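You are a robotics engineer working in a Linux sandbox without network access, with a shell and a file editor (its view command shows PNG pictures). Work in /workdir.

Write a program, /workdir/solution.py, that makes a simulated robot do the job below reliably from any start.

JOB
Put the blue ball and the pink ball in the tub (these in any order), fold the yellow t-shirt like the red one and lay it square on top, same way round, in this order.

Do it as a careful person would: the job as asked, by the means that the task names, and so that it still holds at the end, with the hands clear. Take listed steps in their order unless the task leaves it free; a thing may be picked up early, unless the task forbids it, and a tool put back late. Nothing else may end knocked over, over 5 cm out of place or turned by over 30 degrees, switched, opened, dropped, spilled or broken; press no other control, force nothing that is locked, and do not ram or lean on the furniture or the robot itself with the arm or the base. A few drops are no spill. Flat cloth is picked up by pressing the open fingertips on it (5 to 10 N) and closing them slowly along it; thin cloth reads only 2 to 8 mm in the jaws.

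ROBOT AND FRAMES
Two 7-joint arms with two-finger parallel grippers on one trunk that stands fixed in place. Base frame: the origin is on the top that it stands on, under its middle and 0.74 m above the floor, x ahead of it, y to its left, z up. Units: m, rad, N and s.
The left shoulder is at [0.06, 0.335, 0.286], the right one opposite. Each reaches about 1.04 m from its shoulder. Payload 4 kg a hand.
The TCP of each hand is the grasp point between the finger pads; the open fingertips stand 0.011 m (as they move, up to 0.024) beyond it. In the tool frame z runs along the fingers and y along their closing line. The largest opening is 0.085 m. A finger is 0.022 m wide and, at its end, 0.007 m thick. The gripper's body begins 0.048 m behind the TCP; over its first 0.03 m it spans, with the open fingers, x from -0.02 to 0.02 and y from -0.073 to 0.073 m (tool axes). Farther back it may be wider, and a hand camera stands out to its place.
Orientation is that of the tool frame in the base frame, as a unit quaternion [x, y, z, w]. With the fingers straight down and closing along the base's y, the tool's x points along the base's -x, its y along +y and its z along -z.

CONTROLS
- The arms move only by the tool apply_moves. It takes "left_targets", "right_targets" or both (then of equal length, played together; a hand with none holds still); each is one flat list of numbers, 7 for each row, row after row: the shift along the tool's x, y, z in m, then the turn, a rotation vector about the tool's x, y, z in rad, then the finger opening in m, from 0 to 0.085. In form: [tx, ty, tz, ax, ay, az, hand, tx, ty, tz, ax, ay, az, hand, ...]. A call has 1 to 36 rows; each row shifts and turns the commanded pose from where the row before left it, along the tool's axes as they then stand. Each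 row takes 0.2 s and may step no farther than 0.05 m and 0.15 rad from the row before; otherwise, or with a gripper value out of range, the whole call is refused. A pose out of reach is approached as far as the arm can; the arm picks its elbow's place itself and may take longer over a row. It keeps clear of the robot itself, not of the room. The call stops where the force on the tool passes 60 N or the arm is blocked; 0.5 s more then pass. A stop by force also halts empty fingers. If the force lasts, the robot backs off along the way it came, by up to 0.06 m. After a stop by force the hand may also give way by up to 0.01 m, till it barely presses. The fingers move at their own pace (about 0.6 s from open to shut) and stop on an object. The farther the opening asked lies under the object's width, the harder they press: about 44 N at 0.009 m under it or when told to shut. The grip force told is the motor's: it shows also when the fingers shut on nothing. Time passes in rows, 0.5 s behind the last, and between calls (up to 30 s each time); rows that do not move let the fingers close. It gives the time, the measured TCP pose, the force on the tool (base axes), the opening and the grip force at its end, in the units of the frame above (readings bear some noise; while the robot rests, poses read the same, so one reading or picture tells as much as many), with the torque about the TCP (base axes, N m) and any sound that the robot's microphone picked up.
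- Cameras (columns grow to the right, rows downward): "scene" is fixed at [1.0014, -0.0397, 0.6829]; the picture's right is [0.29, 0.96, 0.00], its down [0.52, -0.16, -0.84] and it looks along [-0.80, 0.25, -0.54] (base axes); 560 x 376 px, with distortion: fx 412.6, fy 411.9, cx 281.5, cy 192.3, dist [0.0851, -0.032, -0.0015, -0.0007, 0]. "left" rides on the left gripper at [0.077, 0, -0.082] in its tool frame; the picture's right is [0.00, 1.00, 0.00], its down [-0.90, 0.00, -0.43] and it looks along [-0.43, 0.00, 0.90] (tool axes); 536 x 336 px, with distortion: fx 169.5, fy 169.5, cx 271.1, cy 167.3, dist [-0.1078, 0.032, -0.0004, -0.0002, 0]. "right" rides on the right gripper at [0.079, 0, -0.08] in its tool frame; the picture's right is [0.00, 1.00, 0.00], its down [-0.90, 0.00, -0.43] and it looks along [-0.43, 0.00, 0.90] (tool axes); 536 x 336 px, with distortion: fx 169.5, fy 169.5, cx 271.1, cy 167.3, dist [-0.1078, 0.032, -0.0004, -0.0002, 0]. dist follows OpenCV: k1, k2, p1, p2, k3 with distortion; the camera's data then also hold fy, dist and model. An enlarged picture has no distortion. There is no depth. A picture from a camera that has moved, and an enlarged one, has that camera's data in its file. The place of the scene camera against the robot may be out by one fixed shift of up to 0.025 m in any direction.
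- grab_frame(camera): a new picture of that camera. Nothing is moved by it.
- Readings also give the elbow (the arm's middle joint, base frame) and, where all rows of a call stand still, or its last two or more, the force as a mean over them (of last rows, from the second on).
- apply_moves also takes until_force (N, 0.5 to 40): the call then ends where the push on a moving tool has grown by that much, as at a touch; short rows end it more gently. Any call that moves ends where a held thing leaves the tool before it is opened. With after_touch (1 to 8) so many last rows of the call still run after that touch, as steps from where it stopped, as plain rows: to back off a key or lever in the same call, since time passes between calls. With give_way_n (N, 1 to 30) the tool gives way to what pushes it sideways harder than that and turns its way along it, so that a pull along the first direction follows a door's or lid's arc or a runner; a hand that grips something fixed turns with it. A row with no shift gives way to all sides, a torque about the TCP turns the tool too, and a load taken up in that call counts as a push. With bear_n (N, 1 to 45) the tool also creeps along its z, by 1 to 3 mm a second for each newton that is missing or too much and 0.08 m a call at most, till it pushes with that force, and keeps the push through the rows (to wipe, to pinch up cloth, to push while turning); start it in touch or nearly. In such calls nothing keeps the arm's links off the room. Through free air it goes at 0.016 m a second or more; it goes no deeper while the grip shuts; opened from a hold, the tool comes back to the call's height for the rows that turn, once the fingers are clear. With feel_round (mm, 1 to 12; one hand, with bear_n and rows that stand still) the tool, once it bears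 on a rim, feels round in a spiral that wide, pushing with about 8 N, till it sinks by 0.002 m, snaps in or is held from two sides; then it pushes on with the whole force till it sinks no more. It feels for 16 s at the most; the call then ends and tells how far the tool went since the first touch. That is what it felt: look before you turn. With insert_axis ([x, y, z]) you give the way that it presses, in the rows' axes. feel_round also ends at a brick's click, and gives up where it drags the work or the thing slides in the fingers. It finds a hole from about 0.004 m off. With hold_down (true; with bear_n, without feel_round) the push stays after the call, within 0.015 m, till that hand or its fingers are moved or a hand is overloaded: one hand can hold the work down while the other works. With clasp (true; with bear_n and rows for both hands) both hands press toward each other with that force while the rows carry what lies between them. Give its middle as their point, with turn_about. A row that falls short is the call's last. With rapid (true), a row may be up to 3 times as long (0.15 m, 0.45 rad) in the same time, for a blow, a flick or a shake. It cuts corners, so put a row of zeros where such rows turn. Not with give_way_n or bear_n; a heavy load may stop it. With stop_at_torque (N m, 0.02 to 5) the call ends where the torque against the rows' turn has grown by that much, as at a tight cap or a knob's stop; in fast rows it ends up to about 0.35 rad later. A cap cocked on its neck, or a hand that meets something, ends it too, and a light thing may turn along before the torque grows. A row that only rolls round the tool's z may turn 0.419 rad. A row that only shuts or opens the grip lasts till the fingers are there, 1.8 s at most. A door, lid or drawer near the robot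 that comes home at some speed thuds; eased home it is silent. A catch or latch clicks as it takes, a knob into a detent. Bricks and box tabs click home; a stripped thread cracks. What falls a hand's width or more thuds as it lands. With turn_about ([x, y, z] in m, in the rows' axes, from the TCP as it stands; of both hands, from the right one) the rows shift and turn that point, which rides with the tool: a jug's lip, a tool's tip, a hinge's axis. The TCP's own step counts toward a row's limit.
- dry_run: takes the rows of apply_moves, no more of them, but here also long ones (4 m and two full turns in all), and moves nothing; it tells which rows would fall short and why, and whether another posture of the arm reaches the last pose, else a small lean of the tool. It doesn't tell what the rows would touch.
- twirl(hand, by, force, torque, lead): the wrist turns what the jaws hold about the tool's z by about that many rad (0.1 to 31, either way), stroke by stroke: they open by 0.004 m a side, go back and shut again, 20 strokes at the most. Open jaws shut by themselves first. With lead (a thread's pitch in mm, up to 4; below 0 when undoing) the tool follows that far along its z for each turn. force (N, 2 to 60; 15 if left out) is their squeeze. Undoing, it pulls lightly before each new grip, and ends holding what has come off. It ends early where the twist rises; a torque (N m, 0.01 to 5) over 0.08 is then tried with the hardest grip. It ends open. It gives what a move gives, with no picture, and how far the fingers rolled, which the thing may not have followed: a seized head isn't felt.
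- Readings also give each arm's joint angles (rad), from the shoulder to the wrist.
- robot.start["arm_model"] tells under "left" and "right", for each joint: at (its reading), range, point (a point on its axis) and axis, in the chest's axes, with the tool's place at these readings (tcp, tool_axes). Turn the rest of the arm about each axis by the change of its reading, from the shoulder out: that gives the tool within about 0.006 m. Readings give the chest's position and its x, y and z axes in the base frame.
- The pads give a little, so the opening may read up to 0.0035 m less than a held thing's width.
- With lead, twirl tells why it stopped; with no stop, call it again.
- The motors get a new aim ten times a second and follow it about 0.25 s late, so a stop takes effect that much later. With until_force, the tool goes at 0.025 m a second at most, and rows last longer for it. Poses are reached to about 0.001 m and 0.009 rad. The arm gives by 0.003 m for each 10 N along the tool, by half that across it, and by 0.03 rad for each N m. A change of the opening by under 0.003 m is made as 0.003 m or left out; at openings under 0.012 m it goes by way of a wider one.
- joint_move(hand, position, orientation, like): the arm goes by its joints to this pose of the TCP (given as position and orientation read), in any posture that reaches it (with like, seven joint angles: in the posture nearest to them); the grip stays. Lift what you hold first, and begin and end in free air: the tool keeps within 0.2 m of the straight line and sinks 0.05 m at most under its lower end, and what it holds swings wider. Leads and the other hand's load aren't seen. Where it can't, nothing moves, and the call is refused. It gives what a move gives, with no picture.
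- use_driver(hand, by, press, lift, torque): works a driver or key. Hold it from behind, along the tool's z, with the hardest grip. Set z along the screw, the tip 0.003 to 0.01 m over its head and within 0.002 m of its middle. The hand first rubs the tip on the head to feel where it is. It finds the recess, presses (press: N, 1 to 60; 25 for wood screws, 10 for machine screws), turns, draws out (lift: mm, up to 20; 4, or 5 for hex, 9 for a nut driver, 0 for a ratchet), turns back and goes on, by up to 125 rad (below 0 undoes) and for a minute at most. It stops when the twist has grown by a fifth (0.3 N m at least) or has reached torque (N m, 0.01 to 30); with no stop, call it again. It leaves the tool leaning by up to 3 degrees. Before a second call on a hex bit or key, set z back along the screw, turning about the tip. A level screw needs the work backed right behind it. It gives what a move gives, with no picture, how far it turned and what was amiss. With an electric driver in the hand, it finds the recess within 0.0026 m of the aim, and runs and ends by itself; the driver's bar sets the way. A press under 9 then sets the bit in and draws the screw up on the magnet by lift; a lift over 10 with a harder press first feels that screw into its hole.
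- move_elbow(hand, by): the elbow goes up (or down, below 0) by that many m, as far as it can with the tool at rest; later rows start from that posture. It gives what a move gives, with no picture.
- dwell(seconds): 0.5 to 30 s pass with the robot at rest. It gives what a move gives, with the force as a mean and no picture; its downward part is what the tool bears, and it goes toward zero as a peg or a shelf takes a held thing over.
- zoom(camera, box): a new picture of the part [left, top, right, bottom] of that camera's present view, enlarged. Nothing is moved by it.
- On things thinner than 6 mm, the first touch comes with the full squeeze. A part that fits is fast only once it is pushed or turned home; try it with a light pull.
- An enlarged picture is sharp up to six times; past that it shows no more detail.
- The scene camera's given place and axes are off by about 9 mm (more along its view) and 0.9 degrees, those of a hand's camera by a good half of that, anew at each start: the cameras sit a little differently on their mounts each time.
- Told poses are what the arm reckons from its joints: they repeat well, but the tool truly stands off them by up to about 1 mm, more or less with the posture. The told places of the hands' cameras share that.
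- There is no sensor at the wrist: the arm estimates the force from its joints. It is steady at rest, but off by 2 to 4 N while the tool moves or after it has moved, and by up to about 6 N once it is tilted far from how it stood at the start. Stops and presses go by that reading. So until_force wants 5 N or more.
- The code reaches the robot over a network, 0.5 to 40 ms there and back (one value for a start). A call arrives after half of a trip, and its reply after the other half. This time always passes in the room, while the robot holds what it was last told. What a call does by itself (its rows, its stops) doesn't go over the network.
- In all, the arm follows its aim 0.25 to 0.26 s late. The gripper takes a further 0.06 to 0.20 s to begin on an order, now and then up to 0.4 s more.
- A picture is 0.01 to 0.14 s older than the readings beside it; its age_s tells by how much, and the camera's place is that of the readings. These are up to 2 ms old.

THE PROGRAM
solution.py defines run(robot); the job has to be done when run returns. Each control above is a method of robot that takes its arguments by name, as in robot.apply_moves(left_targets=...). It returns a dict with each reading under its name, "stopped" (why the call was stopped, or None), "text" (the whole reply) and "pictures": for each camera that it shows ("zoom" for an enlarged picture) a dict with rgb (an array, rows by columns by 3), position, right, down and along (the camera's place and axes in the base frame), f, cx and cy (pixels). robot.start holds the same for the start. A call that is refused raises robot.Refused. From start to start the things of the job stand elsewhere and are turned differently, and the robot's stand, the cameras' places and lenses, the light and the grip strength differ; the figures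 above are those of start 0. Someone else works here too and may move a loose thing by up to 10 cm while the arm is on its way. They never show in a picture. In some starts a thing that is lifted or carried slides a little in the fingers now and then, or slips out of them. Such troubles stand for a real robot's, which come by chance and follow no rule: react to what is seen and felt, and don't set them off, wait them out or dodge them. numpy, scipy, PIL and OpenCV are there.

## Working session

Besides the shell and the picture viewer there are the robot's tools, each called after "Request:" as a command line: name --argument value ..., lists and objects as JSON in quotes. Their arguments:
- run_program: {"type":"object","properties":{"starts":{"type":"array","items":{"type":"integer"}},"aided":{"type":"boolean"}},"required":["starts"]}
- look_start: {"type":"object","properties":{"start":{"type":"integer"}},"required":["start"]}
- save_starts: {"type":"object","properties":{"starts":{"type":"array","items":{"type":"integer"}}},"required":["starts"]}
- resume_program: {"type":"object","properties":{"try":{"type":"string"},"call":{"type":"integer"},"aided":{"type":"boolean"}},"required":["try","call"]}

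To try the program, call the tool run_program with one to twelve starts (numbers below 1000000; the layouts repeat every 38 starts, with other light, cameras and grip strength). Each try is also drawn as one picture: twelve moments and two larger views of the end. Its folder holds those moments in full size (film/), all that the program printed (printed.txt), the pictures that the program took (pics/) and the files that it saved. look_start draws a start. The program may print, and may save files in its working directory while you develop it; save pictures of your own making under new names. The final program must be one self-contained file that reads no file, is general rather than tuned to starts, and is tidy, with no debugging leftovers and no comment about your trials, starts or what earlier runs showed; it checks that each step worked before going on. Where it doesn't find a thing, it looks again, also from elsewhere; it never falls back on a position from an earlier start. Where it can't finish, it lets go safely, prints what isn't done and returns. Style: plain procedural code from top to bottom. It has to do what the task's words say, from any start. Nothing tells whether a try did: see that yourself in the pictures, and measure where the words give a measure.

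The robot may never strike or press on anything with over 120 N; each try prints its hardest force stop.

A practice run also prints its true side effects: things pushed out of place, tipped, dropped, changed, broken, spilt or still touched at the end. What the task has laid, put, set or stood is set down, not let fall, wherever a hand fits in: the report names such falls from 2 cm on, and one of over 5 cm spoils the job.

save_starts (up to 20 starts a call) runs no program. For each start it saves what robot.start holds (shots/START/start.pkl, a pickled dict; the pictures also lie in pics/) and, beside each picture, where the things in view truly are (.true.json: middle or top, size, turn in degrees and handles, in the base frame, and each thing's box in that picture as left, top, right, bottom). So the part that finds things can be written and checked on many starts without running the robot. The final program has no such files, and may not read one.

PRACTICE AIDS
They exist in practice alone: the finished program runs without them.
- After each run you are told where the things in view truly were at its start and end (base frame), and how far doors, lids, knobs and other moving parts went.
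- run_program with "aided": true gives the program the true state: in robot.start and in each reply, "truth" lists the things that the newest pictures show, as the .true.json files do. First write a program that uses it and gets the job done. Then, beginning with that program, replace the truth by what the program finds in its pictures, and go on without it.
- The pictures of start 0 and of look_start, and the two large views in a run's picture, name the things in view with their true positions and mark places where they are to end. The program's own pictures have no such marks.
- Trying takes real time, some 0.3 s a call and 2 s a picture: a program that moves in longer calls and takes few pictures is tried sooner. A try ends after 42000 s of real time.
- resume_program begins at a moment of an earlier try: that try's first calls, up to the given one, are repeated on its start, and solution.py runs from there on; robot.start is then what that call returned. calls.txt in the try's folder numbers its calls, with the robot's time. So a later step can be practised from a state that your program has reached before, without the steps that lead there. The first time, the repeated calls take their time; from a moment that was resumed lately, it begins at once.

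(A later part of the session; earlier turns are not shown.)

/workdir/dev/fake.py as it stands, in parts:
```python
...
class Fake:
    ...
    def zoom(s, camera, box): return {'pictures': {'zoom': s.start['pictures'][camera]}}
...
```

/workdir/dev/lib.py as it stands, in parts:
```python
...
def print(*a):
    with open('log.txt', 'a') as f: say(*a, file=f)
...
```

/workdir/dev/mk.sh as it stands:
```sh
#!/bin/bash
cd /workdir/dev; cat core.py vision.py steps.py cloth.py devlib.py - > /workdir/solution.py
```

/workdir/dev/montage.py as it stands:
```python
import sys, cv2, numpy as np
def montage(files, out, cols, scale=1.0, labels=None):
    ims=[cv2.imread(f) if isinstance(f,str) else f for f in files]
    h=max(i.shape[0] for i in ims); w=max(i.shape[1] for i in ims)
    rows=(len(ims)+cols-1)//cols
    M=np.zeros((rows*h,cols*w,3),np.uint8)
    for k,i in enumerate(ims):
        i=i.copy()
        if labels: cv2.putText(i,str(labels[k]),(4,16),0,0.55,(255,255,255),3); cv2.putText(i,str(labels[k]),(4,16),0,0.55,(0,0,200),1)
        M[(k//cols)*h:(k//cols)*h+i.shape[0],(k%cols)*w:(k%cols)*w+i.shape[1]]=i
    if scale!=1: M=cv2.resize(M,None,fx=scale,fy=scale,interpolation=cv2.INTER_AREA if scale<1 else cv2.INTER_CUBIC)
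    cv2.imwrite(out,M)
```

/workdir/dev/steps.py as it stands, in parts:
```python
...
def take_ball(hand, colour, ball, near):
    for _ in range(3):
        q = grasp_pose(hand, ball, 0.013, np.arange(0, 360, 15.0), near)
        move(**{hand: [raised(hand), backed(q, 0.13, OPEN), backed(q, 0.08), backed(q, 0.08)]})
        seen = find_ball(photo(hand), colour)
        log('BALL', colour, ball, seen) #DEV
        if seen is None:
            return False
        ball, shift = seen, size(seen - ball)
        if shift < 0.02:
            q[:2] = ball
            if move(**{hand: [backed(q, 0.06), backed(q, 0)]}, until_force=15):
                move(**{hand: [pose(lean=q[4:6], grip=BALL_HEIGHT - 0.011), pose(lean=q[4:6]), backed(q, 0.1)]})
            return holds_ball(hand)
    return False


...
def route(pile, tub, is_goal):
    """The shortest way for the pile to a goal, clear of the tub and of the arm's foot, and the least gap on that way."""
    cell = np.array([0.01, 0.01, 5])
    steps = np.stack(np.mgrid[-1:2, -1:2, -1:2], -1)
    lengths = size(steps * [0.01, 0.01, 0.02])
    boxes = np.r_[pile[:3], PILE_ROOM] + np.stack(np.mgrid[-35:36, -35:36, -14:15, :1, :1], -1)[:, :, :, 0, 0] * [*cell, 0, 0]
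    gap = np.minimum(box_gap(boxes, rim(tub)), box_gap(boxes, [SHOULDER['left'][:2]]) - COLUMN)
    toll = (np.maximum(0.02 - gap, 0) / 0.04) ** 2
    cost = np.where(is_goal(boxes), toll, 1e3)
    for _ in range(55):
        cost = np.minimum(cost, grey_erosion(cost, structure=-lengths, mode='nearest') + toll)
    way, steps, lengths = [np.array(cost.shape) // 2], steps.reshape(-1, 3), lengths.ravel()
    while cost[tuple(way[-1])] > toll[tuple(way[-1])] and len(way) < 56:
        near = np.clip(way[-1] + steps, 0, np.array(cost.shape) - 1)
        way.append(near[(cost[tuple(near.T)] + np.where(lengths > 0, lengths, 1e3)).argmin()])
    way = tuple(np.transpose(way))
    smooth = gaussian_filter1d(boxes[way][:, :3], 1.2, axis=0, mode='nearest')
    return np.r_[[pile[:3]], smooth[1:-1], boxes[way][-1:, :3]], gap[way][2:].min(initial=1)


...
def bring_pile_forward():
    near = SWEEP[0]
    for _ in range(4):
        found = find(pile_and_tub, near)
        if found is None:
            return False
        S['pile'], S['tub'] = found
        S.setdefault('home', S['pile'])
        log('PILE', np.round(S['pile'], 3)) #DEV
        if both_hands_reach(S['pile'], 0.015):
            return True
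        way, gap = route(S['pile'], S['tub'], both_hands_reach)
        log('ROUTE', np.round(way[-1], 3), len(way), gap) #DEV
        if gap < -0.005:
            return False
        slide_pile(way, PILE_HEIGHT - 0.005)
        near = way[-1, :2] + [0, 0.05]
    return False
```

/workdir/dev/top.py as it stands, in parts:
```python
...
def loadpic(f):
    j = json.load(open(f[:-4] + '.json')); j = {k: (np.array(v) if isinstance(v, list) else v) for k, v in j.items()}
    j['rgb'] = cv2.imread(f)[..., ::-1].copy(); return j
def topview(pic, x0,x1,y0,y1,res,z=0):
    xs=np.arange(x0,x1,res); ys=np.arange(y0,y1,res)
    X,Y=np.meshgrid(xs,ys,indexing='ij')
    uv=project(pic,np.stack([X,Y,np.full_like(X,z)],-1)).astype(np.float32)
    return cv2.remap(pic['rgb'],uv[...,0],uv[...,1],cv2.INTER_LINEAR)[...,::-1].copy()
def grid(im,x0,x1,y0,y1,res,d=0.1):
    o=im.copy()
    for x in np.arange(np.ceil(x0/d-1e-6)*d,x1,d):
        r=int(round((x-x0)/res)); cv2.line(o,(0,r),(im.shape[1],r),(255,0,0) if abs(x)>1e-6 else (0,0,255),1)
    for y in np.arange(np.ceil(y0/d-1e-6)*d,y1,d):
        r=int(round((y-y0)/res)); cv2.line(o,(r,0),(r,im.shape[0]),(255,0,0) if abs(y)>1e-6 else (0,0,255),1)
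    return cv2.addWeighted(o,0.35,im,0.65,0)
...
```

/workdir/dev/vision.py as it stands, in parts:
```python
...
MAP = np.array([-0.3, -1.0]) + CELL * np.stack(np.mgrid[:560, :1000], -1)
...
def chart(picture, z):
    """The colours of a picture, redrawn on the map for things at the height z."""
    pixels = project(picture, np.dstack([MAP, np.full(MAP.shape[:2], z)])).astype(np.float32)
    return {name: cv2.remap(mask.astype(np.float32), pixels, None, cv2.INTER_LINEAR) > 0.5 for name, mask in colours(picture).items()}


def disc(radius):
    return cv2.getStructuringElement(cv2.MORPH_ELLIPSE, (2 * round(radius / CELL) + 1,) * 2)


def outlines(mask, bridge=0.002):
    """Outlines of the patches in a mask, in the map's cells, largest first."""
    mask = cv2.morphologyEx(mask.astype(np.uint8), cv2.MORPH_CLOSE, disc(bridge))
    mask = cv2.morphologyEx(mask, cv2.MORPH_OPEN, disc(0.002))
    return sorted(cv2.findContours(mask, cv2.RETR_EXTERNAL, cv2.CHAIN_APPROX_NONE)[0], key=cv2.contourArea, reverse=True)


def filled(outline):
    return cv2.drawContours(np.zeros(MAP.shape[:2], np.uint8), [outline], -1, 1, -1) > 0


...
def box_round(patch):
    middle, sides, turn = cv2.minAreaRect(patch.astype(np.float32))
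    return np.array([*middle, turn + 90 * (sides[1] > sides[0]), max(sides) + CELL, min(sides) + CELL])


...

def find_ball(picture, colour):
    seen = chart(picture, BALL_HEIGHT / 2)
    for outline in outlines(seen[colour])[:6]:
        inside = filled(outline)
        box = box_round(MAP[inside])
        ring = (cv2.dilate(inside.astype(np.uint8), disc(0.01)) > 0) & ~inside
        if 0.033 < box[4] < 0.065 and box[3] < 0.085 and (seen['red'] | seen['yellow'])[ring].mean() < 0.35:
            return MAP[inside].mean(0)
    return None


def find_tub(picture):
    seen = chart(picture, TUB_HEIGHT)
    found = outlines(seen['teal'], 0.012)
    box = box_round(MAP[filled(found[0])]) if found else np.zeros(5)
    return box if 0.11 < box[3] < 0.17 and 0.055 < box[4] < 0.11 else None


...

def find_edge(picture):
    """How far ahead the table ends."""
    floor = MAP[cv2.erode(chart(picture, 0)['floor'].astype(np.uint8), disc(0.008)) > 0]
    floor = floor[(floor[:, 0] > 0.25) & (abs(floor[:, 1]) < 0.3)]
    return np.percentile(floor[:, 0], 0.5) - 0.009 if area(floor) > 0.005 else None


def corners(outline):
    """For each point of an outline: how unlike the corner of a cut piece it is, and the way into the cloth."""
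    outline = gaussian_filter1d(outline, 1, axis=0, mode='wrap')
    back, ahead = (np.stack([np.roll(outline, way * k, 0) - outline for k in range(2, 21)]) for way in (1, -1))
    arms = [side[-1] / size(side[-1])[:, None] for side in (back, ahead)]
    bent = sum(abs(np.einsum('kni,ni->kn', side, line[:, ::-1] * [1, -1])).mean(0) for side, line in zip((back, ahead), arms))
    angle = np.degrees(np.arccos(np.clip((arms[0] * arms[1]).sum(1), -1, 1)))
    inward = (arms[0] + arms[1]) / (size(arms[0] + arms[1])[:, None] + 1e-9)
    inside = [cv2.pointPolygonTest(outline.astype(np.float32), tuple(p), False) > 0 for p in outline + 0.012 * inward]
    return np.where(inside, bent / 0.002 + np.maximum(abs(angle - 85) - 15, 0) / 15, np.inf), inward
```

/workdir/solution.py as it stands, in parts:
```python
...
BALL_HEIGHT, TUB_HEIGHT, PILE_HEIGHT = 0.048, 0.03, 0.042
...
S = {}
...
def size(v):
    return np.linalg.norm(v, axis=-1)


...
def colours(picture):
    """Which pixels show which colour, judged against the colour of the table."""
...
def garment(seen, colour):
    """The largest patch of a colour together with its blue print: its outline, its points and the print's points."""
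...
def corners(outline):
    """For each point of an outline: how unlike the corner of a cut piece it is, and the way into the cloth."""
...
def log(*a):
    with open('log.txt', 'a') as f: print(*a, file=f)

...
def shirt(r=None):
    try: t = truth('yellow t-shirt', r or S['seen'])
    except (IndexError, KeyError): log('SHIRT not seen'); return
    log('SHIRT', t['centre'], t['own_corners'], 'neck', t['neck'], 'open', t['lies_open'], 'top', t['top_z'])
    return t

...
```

```bash
cd /workdir/runs; grep -E "BALL|TUB|SHORT|PILE|ROUTE|ELBOW" 025_start20/log.txt | head -20; grep -A12 -m2 BALL 025_start20/log.txt | cut -c1-170 | head -40; echo; grep -B3 -A3 "force" 025_start25/log.txt | cut -c1-200 | head -20; cd ../dev; python3 - <<'E'
import sys,glob; sys.path.insert(0,'/workdir/dev'); sys.path.insert(0,'/workdir')
from top import loadpic, montage
from solution import *
PAL=dict(yellow=(0,255,255),red=(0,0,255),pink=(255,150,255),blue=(255,0,0),teal=(200,200,0),floor=(0,80,160))
def paint(p):
    im=p['rgb'][...,::-1]//3
    for n,m in colours(p).items(): im[m]=PAL[n]
    return im
fs=sorted(glob.glob('/workdir/runs/025_start25/pics/*left.png')); p=loadpic(fs[7]); 
fs2=sorted(glob.glob('/workdir/runs/025_start20/pics/*left.png'))
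montage([fs[7],paint(p)]+fs2[2:6],'/workdir/view/a.png',3,1,[f[-12:] for f in [fs[7],fs[7]]+fs2[2:6]])
E
```

```text
BALL blue [0.3406454 0.2567242] [0.16746203 0.57931013]
BALL blue [0.16746203 0.57931013] None
BALL blue [0.34031321 0.2561283 ] [0.16655063 0.58023418]
BALL blue [0.16655063 0.58023418] None
BALL blue [0.34004494 0.25665918] [0.16569524 0.58027619]
BALL blue [0.16569524 0.58027619] None
BALL blue [0.34035946 0.25775908] [0.16622936 0.58157187]
BALL blue [0.16622936 0.58157187] None
   ELBOW left 0.09 0.3 -> [0.05 0.21] 1.8 s
   ELBOW left 0.12 0.2 -> [0.1  0.17] 1.1 s
   ELBOW left 0.14 0.18 -> [0.08 0.14] 1.4 s
   ELBOW left 0.14 0.14 -> [0.03 0.03] 2.4 s
BALL blue [0.3393823  0.25735593] [0.16677329 0.57941925]
   SHORT
BALL blue [0.16677329 0.57941925] [0.32871781 0.27129863]
   ELBOW left 0.24 0.41 -> [0.24 0.41] 1.0 s
   ELBOW left 0.28 0.4 -> [0.07 0.09] 2.7 s
BALL blue [0.32871781 0.27129863] [0.341766   0.25362031]
   ELBOW left 0.13 0.31 -> [0.08 0.21] 1.6 s
   ELBOW left 0.15 0.22 -> [0.09 0.14] 1.4 s
BALL blue [0.3406454 0.2567242] [0.16746203 0.57931013]
[t=13.4 n=13 real 3s strain 0.000@0] 
     L [0.174, 0.581, 0.093] yaw 15 lean [-5.0, -1.0] err [0.0, 1.0, 0.0] w=0.0853 F=[0.4, -1.8, 0.9] q7=-57 elb [0.04, -0.02, -0.0]
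BALL blue [0.16746203 0.57931013] None
[t=15.4 n=7 real 2s strain 0.000@0] 
     L [0.223, 0.565, 0.322] yaw 20 lean [11.0, 4.0] err [-0.0, 0.0, -0.0] w=0.0853 F=[-0.7, -0.3, -0.4] q7=-38 elb [-0.04, 0.02, -0.0]
[t=18.8 n=13 real 3s strain 0.000@0] 
     L [0.347, 0.258, 0.093] yaw 15 lean [-5.0, -1.0] err [-0.0, -0.0, -0.0] w=0.0853 F=[2.4, -1.9, 0.1] q7=32 elb [0.01, 0.03, -0.0]
BALL blue [0.34031321 0.2561283 ] [0.16655063 0.58023418]
[t=22.1 n=13 real 3s strain 0.000@0] 
     L [0.173, 0.582, 0.093] yaw 15 lean [-5.0, -1.0] err [0.0, 1.0, -0.0] w=0.0853 F=[0.9, -2.4, -2.4] q7=-45 elb [0.01, -0.0, -0.0]
BALL blue [0.16655063 0.58023418] None
[t=24.1 n=7 real 2s strain 0.000@0] 
     L [0.223, 0.565, 0.322] yaw 20 lean [11.0, 4.0] err [0.0, 0.0, 0.0] w=0.0853 F=[0.4, -0.9, -0.9] q7=-45 elb [-0.01, 0.01, 0.0]
[t=27.5 n=13 real 4s strain 0.000@0] 
     L [0.347, 0.258, 0.093] yaw 15 lean [-5.0, -1.0] err [-0.0, -0.0, -0.0] w=0.0853 F=[0.8, -0.5, 1.1] q7=44 elb [0.02, 0.07, -0.01]

[t=70.1 n=9 real 3s strain 0.000@0] 
     L [-0.109, 0.604, 0.037] yaw 104 lean [-0.0, 0.0] err [-2.0, -0.0, 1.0] w=0.0851 F=[-0.1, -1.3, 1.3] q7=-11 elb [-0.02, -0.02, -0.0]
    ['stops so far: 1']
[t=73.6 n=35 real 7s strain 0.000@0] stopped in row 14 (left hand): the force on the tool passed its limit at 73 N (the readings are from after the stop); the commanded pose is now the measured one
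     L [-0.459, 0.604, 0.037] yaw 104 lean [-0.0, 0.0] err [284.0, 0.0, -13.0] w=0.0847 F=[2.7, -1.3, 4.1] q7=-19 elb [0.12, -0.0, 0.09]
    ['stops so far: 2, the hardest at 73 N', 'stopped in row 14 (left hand): the force on the tool passed its limit at 73 N (the readings are from after the stop); the commanded pose is now the measur
   SHORT
[t=74.7 n=3 real 2s strain 0.000@0] 
     L [-0.175, 0.604, 0.104] yaw 103 lean [-0.0, 0.0] err [0.0, -0.0, 0.0] w=0.0843 F=[3.0, -1.8, -0.7] q7=-23 elb [-0.02, -0.02, -0.0]
```

View /workdir/view/a.png

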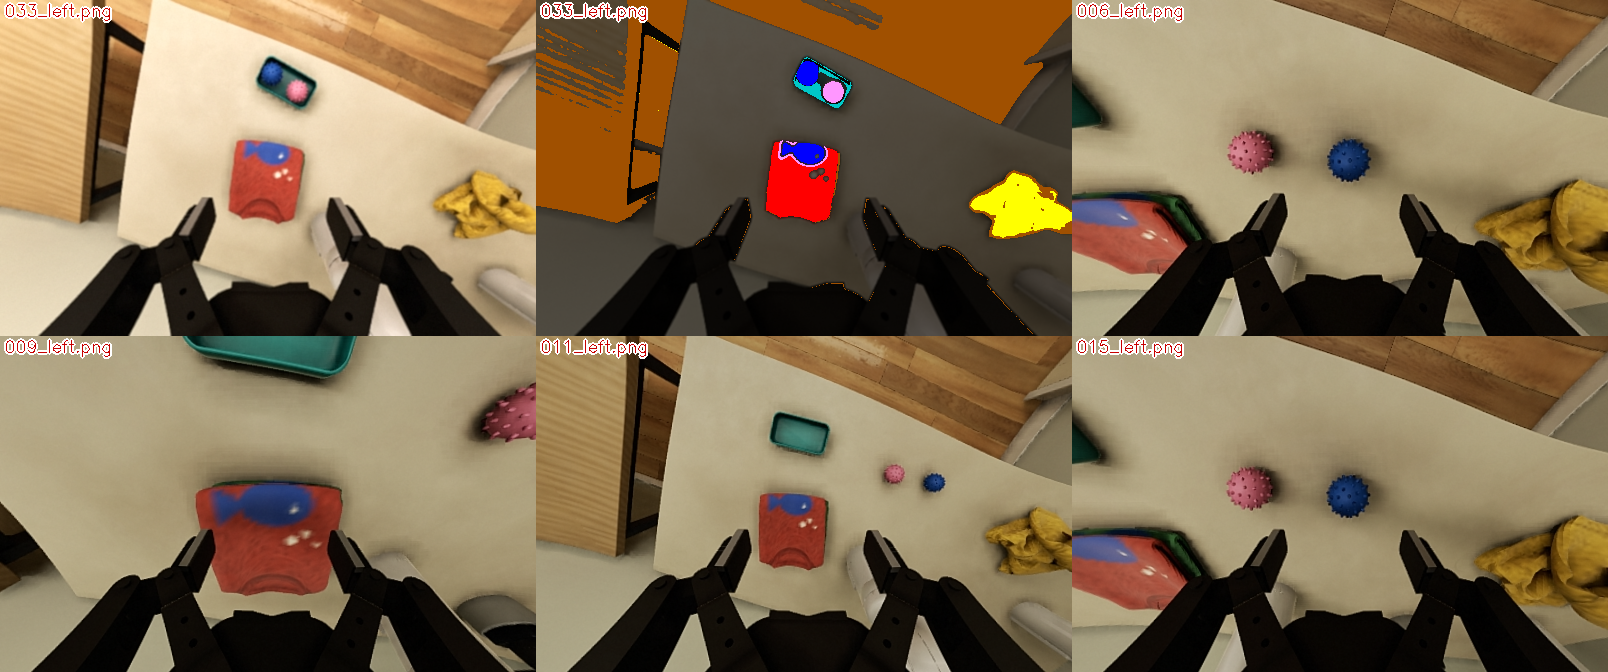

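```bash
cd /workdir/dev; python3 - <<'E'
s=open('vision.py').read()
a=s.index('def find_ball'); b=s.index('def find_tub')
s=s[:a]+'''def find_ball(picture, colour):
    """The middle of the roundest ball-sized patch of a colour that is not a print on a shirt."""
    seen, balls = chart(picture, BALL_HEIGHT / 2), []
    for outline in outlines(seen[colour])[:6]:
        inside = filled(outline)
        box = box_round(MAP[inside])
        ring = (cv2.dilate(inside.astype(np.uint8), disc(0.02)) > 0) & ~inside
        cloth = (seen['red'] | seen['yellow'])[ring].mean()
        if 0.033 < box[4] < 0.065 and box[3] < 0.085 and cloth < 0.25:
            balls.append((size(box[3:] - BALL_HEIGHT) + 0.2 * cloth, MAP[inside].mean(0)))
    return min(balls, key=lambda ball: ball[0])[1] if balls else None


'''+s[b:]
a=s.index('def find_edge'); b=s.index('def corners')
s=s[:a]+'''def find_edge(picture):
    """How far ahead the table ends."""
    floor = cv2.morphologyEx(chart(picture, 0)['floor'].astype(np.uint8), cv2.MORPH_OPEN, disc(0.014)) > 0
    floor = (floor & (MAP[..., 0] > 0.2))[:, abs(MAP[0, :, 1] - 0.15) < 0.45]
    return np.median(MAP[floor.argmax(0), 0, 0][floor.any(0)]) if floor.any(0).sum() > 100 else None


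'''+s[b:]
open('vision.py','w').write(s)
s=open('steps.py').read()
s=s.replace("return np.r_[[pile[:3]], smooth[1:-1], boxes[way][-1:, :3]], gap[way][2:].min(initial=1)","return np.r_[[pile[:3]], smooth[1:-1], boxes[way][-1:, :3]] if is_goal(boxes[way][-1]) and gap[way][2:].min(initial=1) > -0.005 else None")
s=s.replace('''"""The shortest way for the pile to a goal, clear of the tub and of the arm's foot, and the least gap on that way."""''','''"""The shortest way for the pile to a goal, clear of the tub and of the arm's foot."""''')
s=s.replace("""        way, gap = route(S['pile'], S['tub'], both_hands_reach)
        log('ROUTE', np.round(way[-1], 3), len(way), gap) #DEV
        if gap < -0.005:""","""        way = route(S['pile'], S['tub'], both_hands_reach)
        if way is None:""")
s=s.replace("        if seen is None:\n            return False\n        ball, shift","        if seen is None or size(seen - ball) > 0.15:\n            return False\n        ball, shift")
open('steps.py','w').write(s)
E
./mk.sh </dev/null; python3 - <<'E'
import sys,glob; sys.path.insert(0,'/workdir/dev'); sys.path.insert(0,'/workdir')
from top import loadpic, montage
from solution import *
for d in sorted(glob.glob('/workdir/runs/02[45]_*')):
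    fs=sorted(glob.glob(d+'/pics/*left.png')); print(d[-11:],[np.round(find_edge(loadpic(f)) or 0,3).item() for f in fs[1:9]])
print([find_ball(loadpic(f),'blue') for f in sorted(glob.glob('/workdir/runs/025_start20/pics/*left.png'))[1:4]])
E
ls /workdir/runs | head -32 | tr '\n' ' '; awk '/^def run/{f=1} f' /workdir/runs/007_start25/solution.py; ls /workdir/runs/007_start25/pics
```

```text
024_start10 [0.324]
024_start17 [0.474]
/024_start2 [0.324]
024_start20 [0.472]
024_start21 [0.368]
024_start23 [0.42]
024_start26 [0.424]
024_start30 [0.422]
024_start33 [0.472]
024_start37 [0.422]
/024_start5 [0.374]
/024_start7 [0.37]
/025_start2 [0.326, 0.328, 0.327, 0.324, 0.32, 0.328, 0.324, 0.324]
025_start20 [0.472, 0, 0, 0.47, 0, 0, 0.47, 0]
025_start23 [0.42, 0.422, 0.42, 0.42, 0.42, 0.42, 0.42, 0.42]
025_start25 [0.47, 0, 0.47, 0.47, 0, 0.472, 0.47, 0.468]
[array([0.34105738, 0.2575    ]), array([0.34427088, 0.25088036]), None]
003_start0 004_start0 005_start0 005_start1 005_start13 005_start4 006_start0 006_start114 006_start38 006_start76 007_start0 007_start1 007_start13 007_start14 007_start17 007_start18 007_start25 007_start4 008_start25 009_start25 010_start25 011_start25 012_start25 013_start25 014_start25 015_start25 016_start25 017_start25 018_start25 019_start25 020_start25 021_start25 def run(robot):
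    begin(robot)
    v = variant(8)
    f, a = heap()
    A = f(0.345, -0.078)
    go(right=W([0.35, -0.45, 0.3], -90, (0, 0), 0.05), left=W([0.38, 0.2, 0.25], -180, (0, 0), 0.05))
    pinch('left', A, a - 180)
    y = [-120, -165, -210, -255][v % 4]
    go(left=[W(A + Z(0.3)), W([0.22, -0.08, 0.53], y, (-10, -35)), W(), W([0.27, 0.02, 0.36], None, (0, -20)), W([0.42, 0.22, 0.12], None, (0, 0)), W([0.48, 0.3, 0.08])], least=[1, 1, 4, 1, 1, 1])
    go(right=eye(np.array([0.25, -0.05, 0.36]), [0.25, -0.02, 0], -90)); p = snap('right'); shirt()
    c = np.array([0.26, 0.02, 0])
    zoom_on('right', p, [c + [0.17, 0.2, 0], c - [0.17, 0.17, 0]])
000_left.json
000_left.png
000_right.json
000_right.png
000_scene.json
000_scene.png
008_right.json
008_right.png
009_zoom.json
009_zoom.png
```

```bash
cd /workdir/dev; python3 - <<'E'
import sys,glob,re; sys.path.insert(0,'/workdir/dev')
from top import *
ims=[];L=[]; box=(0.0,0.52,-0.22,0.34)
for d in sorted(glob.glob('/workdir/runs/007_*')):
    p=loadpic(d+'/pics/008_right.png'); im=grid(topview(p,*box,0.0012,0.01),*box,0.0012)
    t=open(d+'/log.txt').read()+open(d+'/printed.txt').read()
    m=re.findall(r'SHIRT (\[.*?\]) (\[\[.*?\]\])',t)[-1]; C=eval(m[1])
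    for n,c in zip('12BA',C): cv2.putText(im,n,(int((c[1]-box[2])/0.0012)-5,int((c[0]-box[0])/0.0012)+5),0,0.6,(0,0,255),2)
    ims.append(im); L.append(d[-8:]+' '+re.findall('VARIANT \d',t)[0])
montage(ims,'/workdir/view/a.png',4,1,L)
E
awk '/^def heap/{f=1} /^def run/{f=0} f' /workdir/runs/007_start25/solution.py | head -12
```

```text
def heap():
    t = truth('yellow t-shirt')
    ref = np.array([[0.327, -0.099], [0.299, -0.085], [0.194, -0.132], [0.349, -0.065], [0.314, -0.146]]) - [0.253, -0.112]
    P = (np.array(t['own_corners'] + [t['neck']]) - t['centre'])[:, :2]
    r = ((P[:, 0] + 1j * P[:, 1]) * (ref[:, 0] - 1j * ref[:, 1])).sum(); r /= abs(r)
    def f(x, y, z=0.0):
        v = (x - 0.253 + 1j * (y + 0.112)) * r
        return np.array([v.real + t['centre'][0], v.imag + t['centre'][1], z])
    return f, np.degrees(np.angle(r))

def Z(z):
    return np.array([0, 0, z])<stdin>:9: SyntaxWarning: invalid escape sequence '\d'
Traceback (most recent call last):
  File "<stdin>", line 6, in <module>
FileNotFoundError: [Errno 2] No such file or directory: '/workdir/runs/007_start0/log.txt'
```

View /workdir/view/a.png

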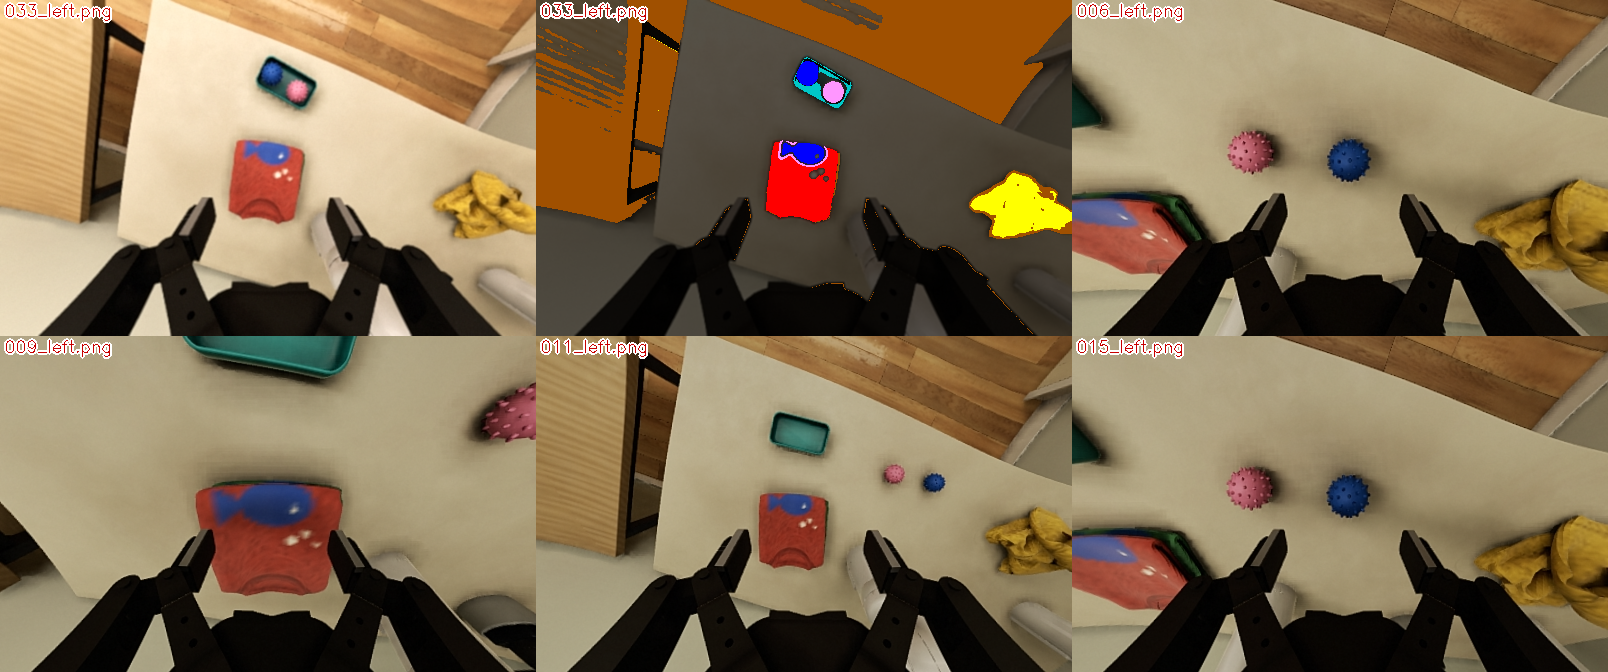

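```bash
cd /workdir/dev; cat /workdir/runs/007_start0/printed.txt | tail -3 | cut -c1-300; python3 - <<'E'
import sys,glob,re; sys.path.insert(0,'/workdir/dev')
from top import *
ims=[];L=[]; box=(0.0,0.52,-0.22,0.34)
for d in sorted(glob.glob('/workdir/runs/007_*')):
    p=loadpic(d+'/pics/008_right.png'); im=grid(topview(p,*box,0.0012,0.01),*box,0.0012)
    t=open(d+'/printed.txt').read()
    try:
        m=re.findall(r'(\[\[.*?\]\])',t)[-1]; C=eval(m)
        for n,c in zip('12BA',C): cv2.putText(im,n,(int((c[1]-box[2])/0.0012)-5,int((c[0]-box[0])/0.0012)+5),0,0.6,(0,0,255),2)
    except Exception as e: print(e)
    ims.append(im); L.append(d[-8:]+' '+''.join(re.findall(r'VARIANT \d',t)))
montage(ims,'/workdir/view/a.png',4,1,L)
E
```

```text
[t=24.3 n=33 real 150s] left [0.4803, 0.2983, 0.0819] err=[0.0003, -0.0017, 0.0019] w=0.004 F=[-0.7, -0.1, -1.9] 
[t=26.9 n=9 real 25s] right [0.2496, -0.0765, 0.2498] err=[-0.0004, 0.0001, -0.0009] w=0.0512 F=[1.3, 0.3, 0.3] 
SHIRT [0.359, 0.183, 0.023] [[0.466, 0.3, 0.046], [0.39, 0.058, 0.002], [0.181, 0.031, 0.013], [0.489, 0.295, 0.056]] neck [0.387, 0.153, 0.024] open 0.3 top 0.084Traceback (most recent call last):
  File "<stdin>", line 5, in <module>
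  File "/workdir/dev/top.py", line 5, in loadpic
    j = json.load(open(f[:-4] + '.json')); j = {k: (np.array(v) if isinstance(v, list) else v) for k, v in j.items()}
                  ~~~~^^^^^^^^^^^^^^^^^^
FileNotFoundError: [Errno 2] No such file or directory: '/workdir/runs/007_start1/pics/008_right.json'
```

View /workdir/view/a.png

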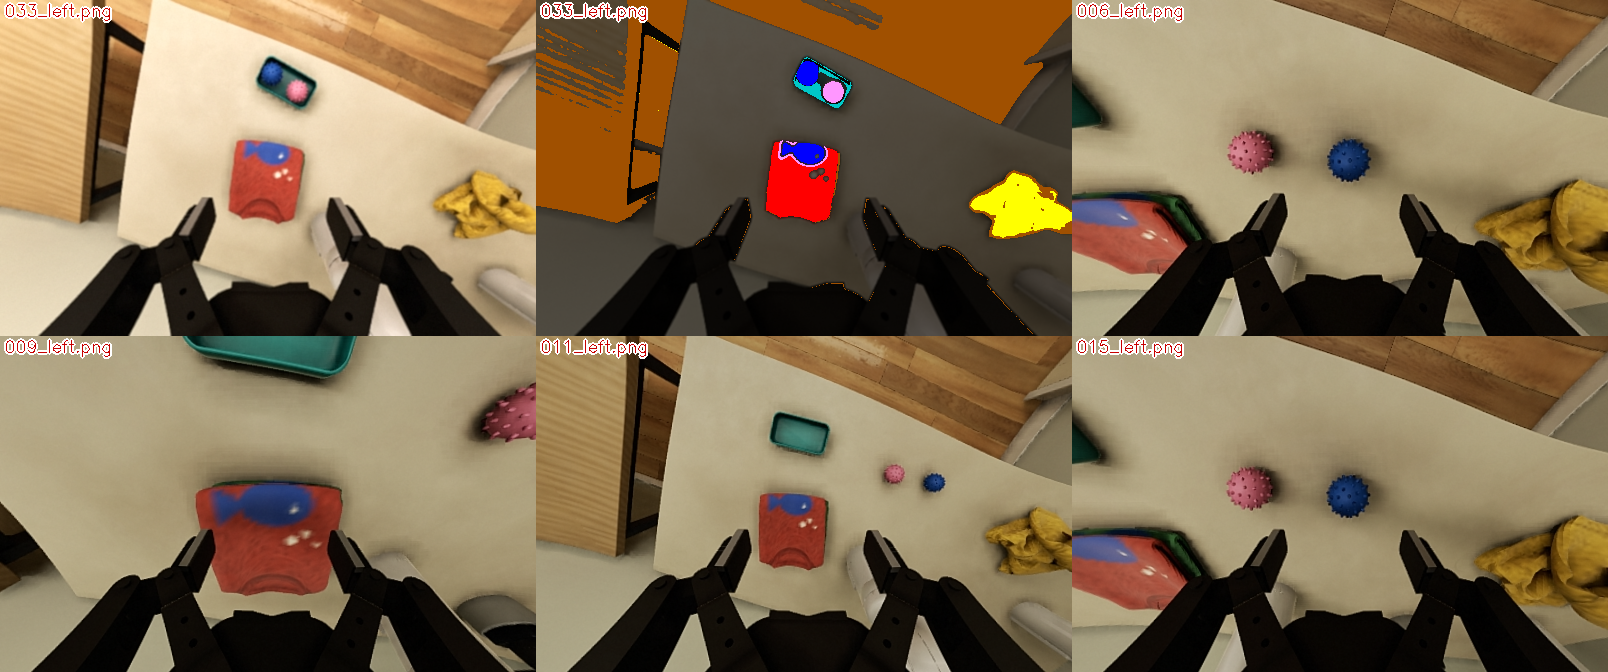

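```bash
cd /workdir/dev; rm /workdir/view/a.png; python3 - <<'E'
import sys,glob,re; sys.path.insert(0,'/workdir/dev')
from top import *
ims=[];L=[]; box=(0.0,0.52,-0.22,0.34)
for d in sorted(glob.glob('/workdir/runs/007_*')):
    p=loadpic(sorted(glob.glob(d+'/pics/*right.png'))[-1]); im=grid(topview(p,*box,0.0012,0.01),*box,0.0012)
    t=open(d+'/printed.txt').read()
    try:
        m=re.findall(r'(\[\[.*?\]\])',t)[-1]; C=eval(m)
        for n,c in zip('12BA',C): cv2.putText(im,n,(int((c[1]-box[2])/0.0012)-5,int((c[0]-box[0])/0.0012)+5),0,0.6,(0,0,255),2)
    except Exception as e: print(e)
    ims.append(im); L.append(d[-8:]+' '+''.join(re.findall(r'VARIANT \d',t)))
montage(ims,'/workdir/view/a.png',4,1,L)
E
```

```text
(no output)
```

View /workdir/view/a.png

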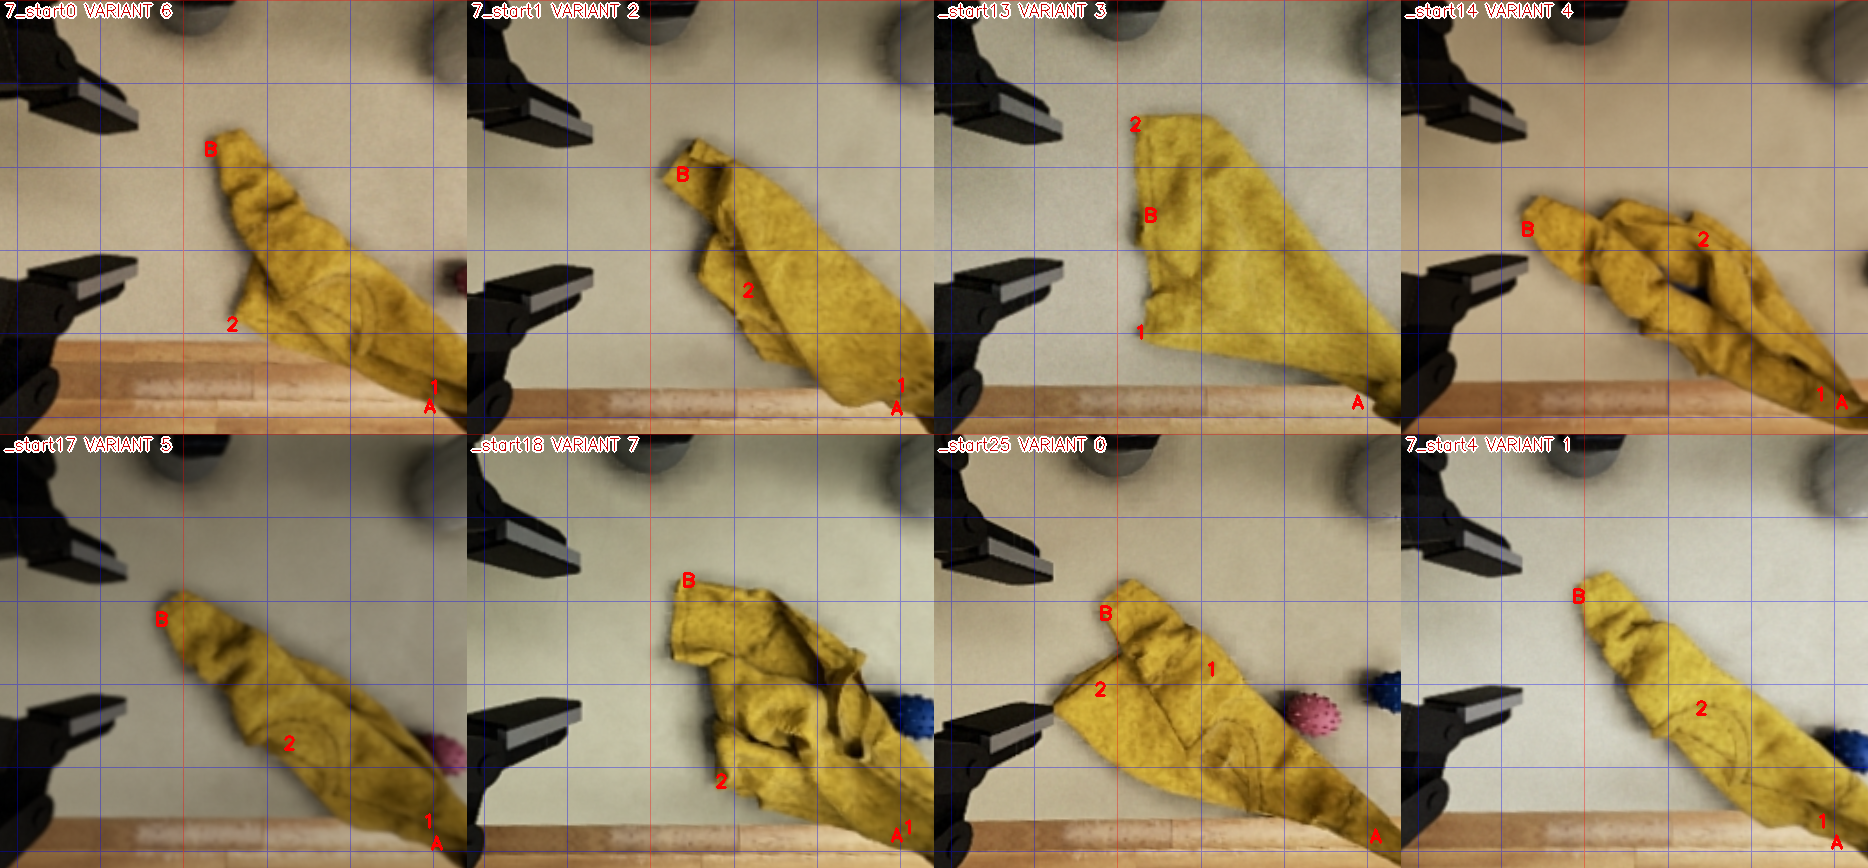

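```bash
cd /workdir/dev; rm /workdir/view/a.png; for d in /workdir/runs/007_*; do echo $d $(grep -o " left .* w=[0-9.]*" $d/printed.txt | grep -o "w=[0-9.]*" | tr '\n' ' '); done; python3 - <<'E'
import sys,glob,re,pickle; sys.path.insert(0,'/workdir/dev'); sys.path.insert(0,'/workdir')
from top import loadpic,topview,montage
from solution import *
T=pickle.load(open('T.pkl','rb')); ims=[]
for k in (20,30,23):
    d='/workdir/runs/024_start%d'%k; p=loadpic(sorted(glob.glob(d+'/pics/*zoom.png'))[1]); t=T[k]['yellow t-shirt']; A=t['own_corners'][3]
    box=(A[0]-0.12,A[0]+0.05,A[1]-0.1,A[1]+0.07); r=0.00035; im=topview(p,*box,r,0.004); px=lambda c:(int((c[1]-box[2])/r),int((c[0]-box[0])/r))
    for n,c in zip('12BA',t['own_corners']): cv2.circle(im,px(c),3,(0,0,255),-1); cv2.putText(im,n,px(c),0,0.6,(0,0,255),2)
    o,pts,pr=garment(chart(p,0.004),'yellow'); sc,inw=corners(o); i=sc.argmin()
    for q in o: cv2.circle(im,px(q),1,(255,0,0),-1)
    cv2.line(im,px(o[i]),px(o[i]+0.02*inw[i]),(0,255,0),2); ims.append(im)
montage(ims,'/workdir/view/a.png',3,1)
E
```

```text
/workdir/runs/007_start0 w=0.0512 w=0.0512 w=0.004 w=0.004
/workdir/runs/007_start1 w=0.0512 w=0.0512 w=0.0043 w=0.004
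/workdir/runs/007_start13 w=0.0512 w=0.0492 w=0.004 w=0.004 w=0.004
/workdir/runs/007_start14 w=0.0513 w=0.0513 w=0.0042 w=0.0034
/workdir/runs/007_start17 w=0.0517 w=0.0511 w=0.004 w=0.004
/workdir/runs/007_start18 w=0.0512 w=0.0491 w=0.004 w=0.004
/workdir/runs/007_start25 w=0.0511 w=0.0511 w=0.0046 w=0.0046
/workdir/runs/007_start4 w=0.0512 w=0.0515 w=0.0045 w=0.004
```

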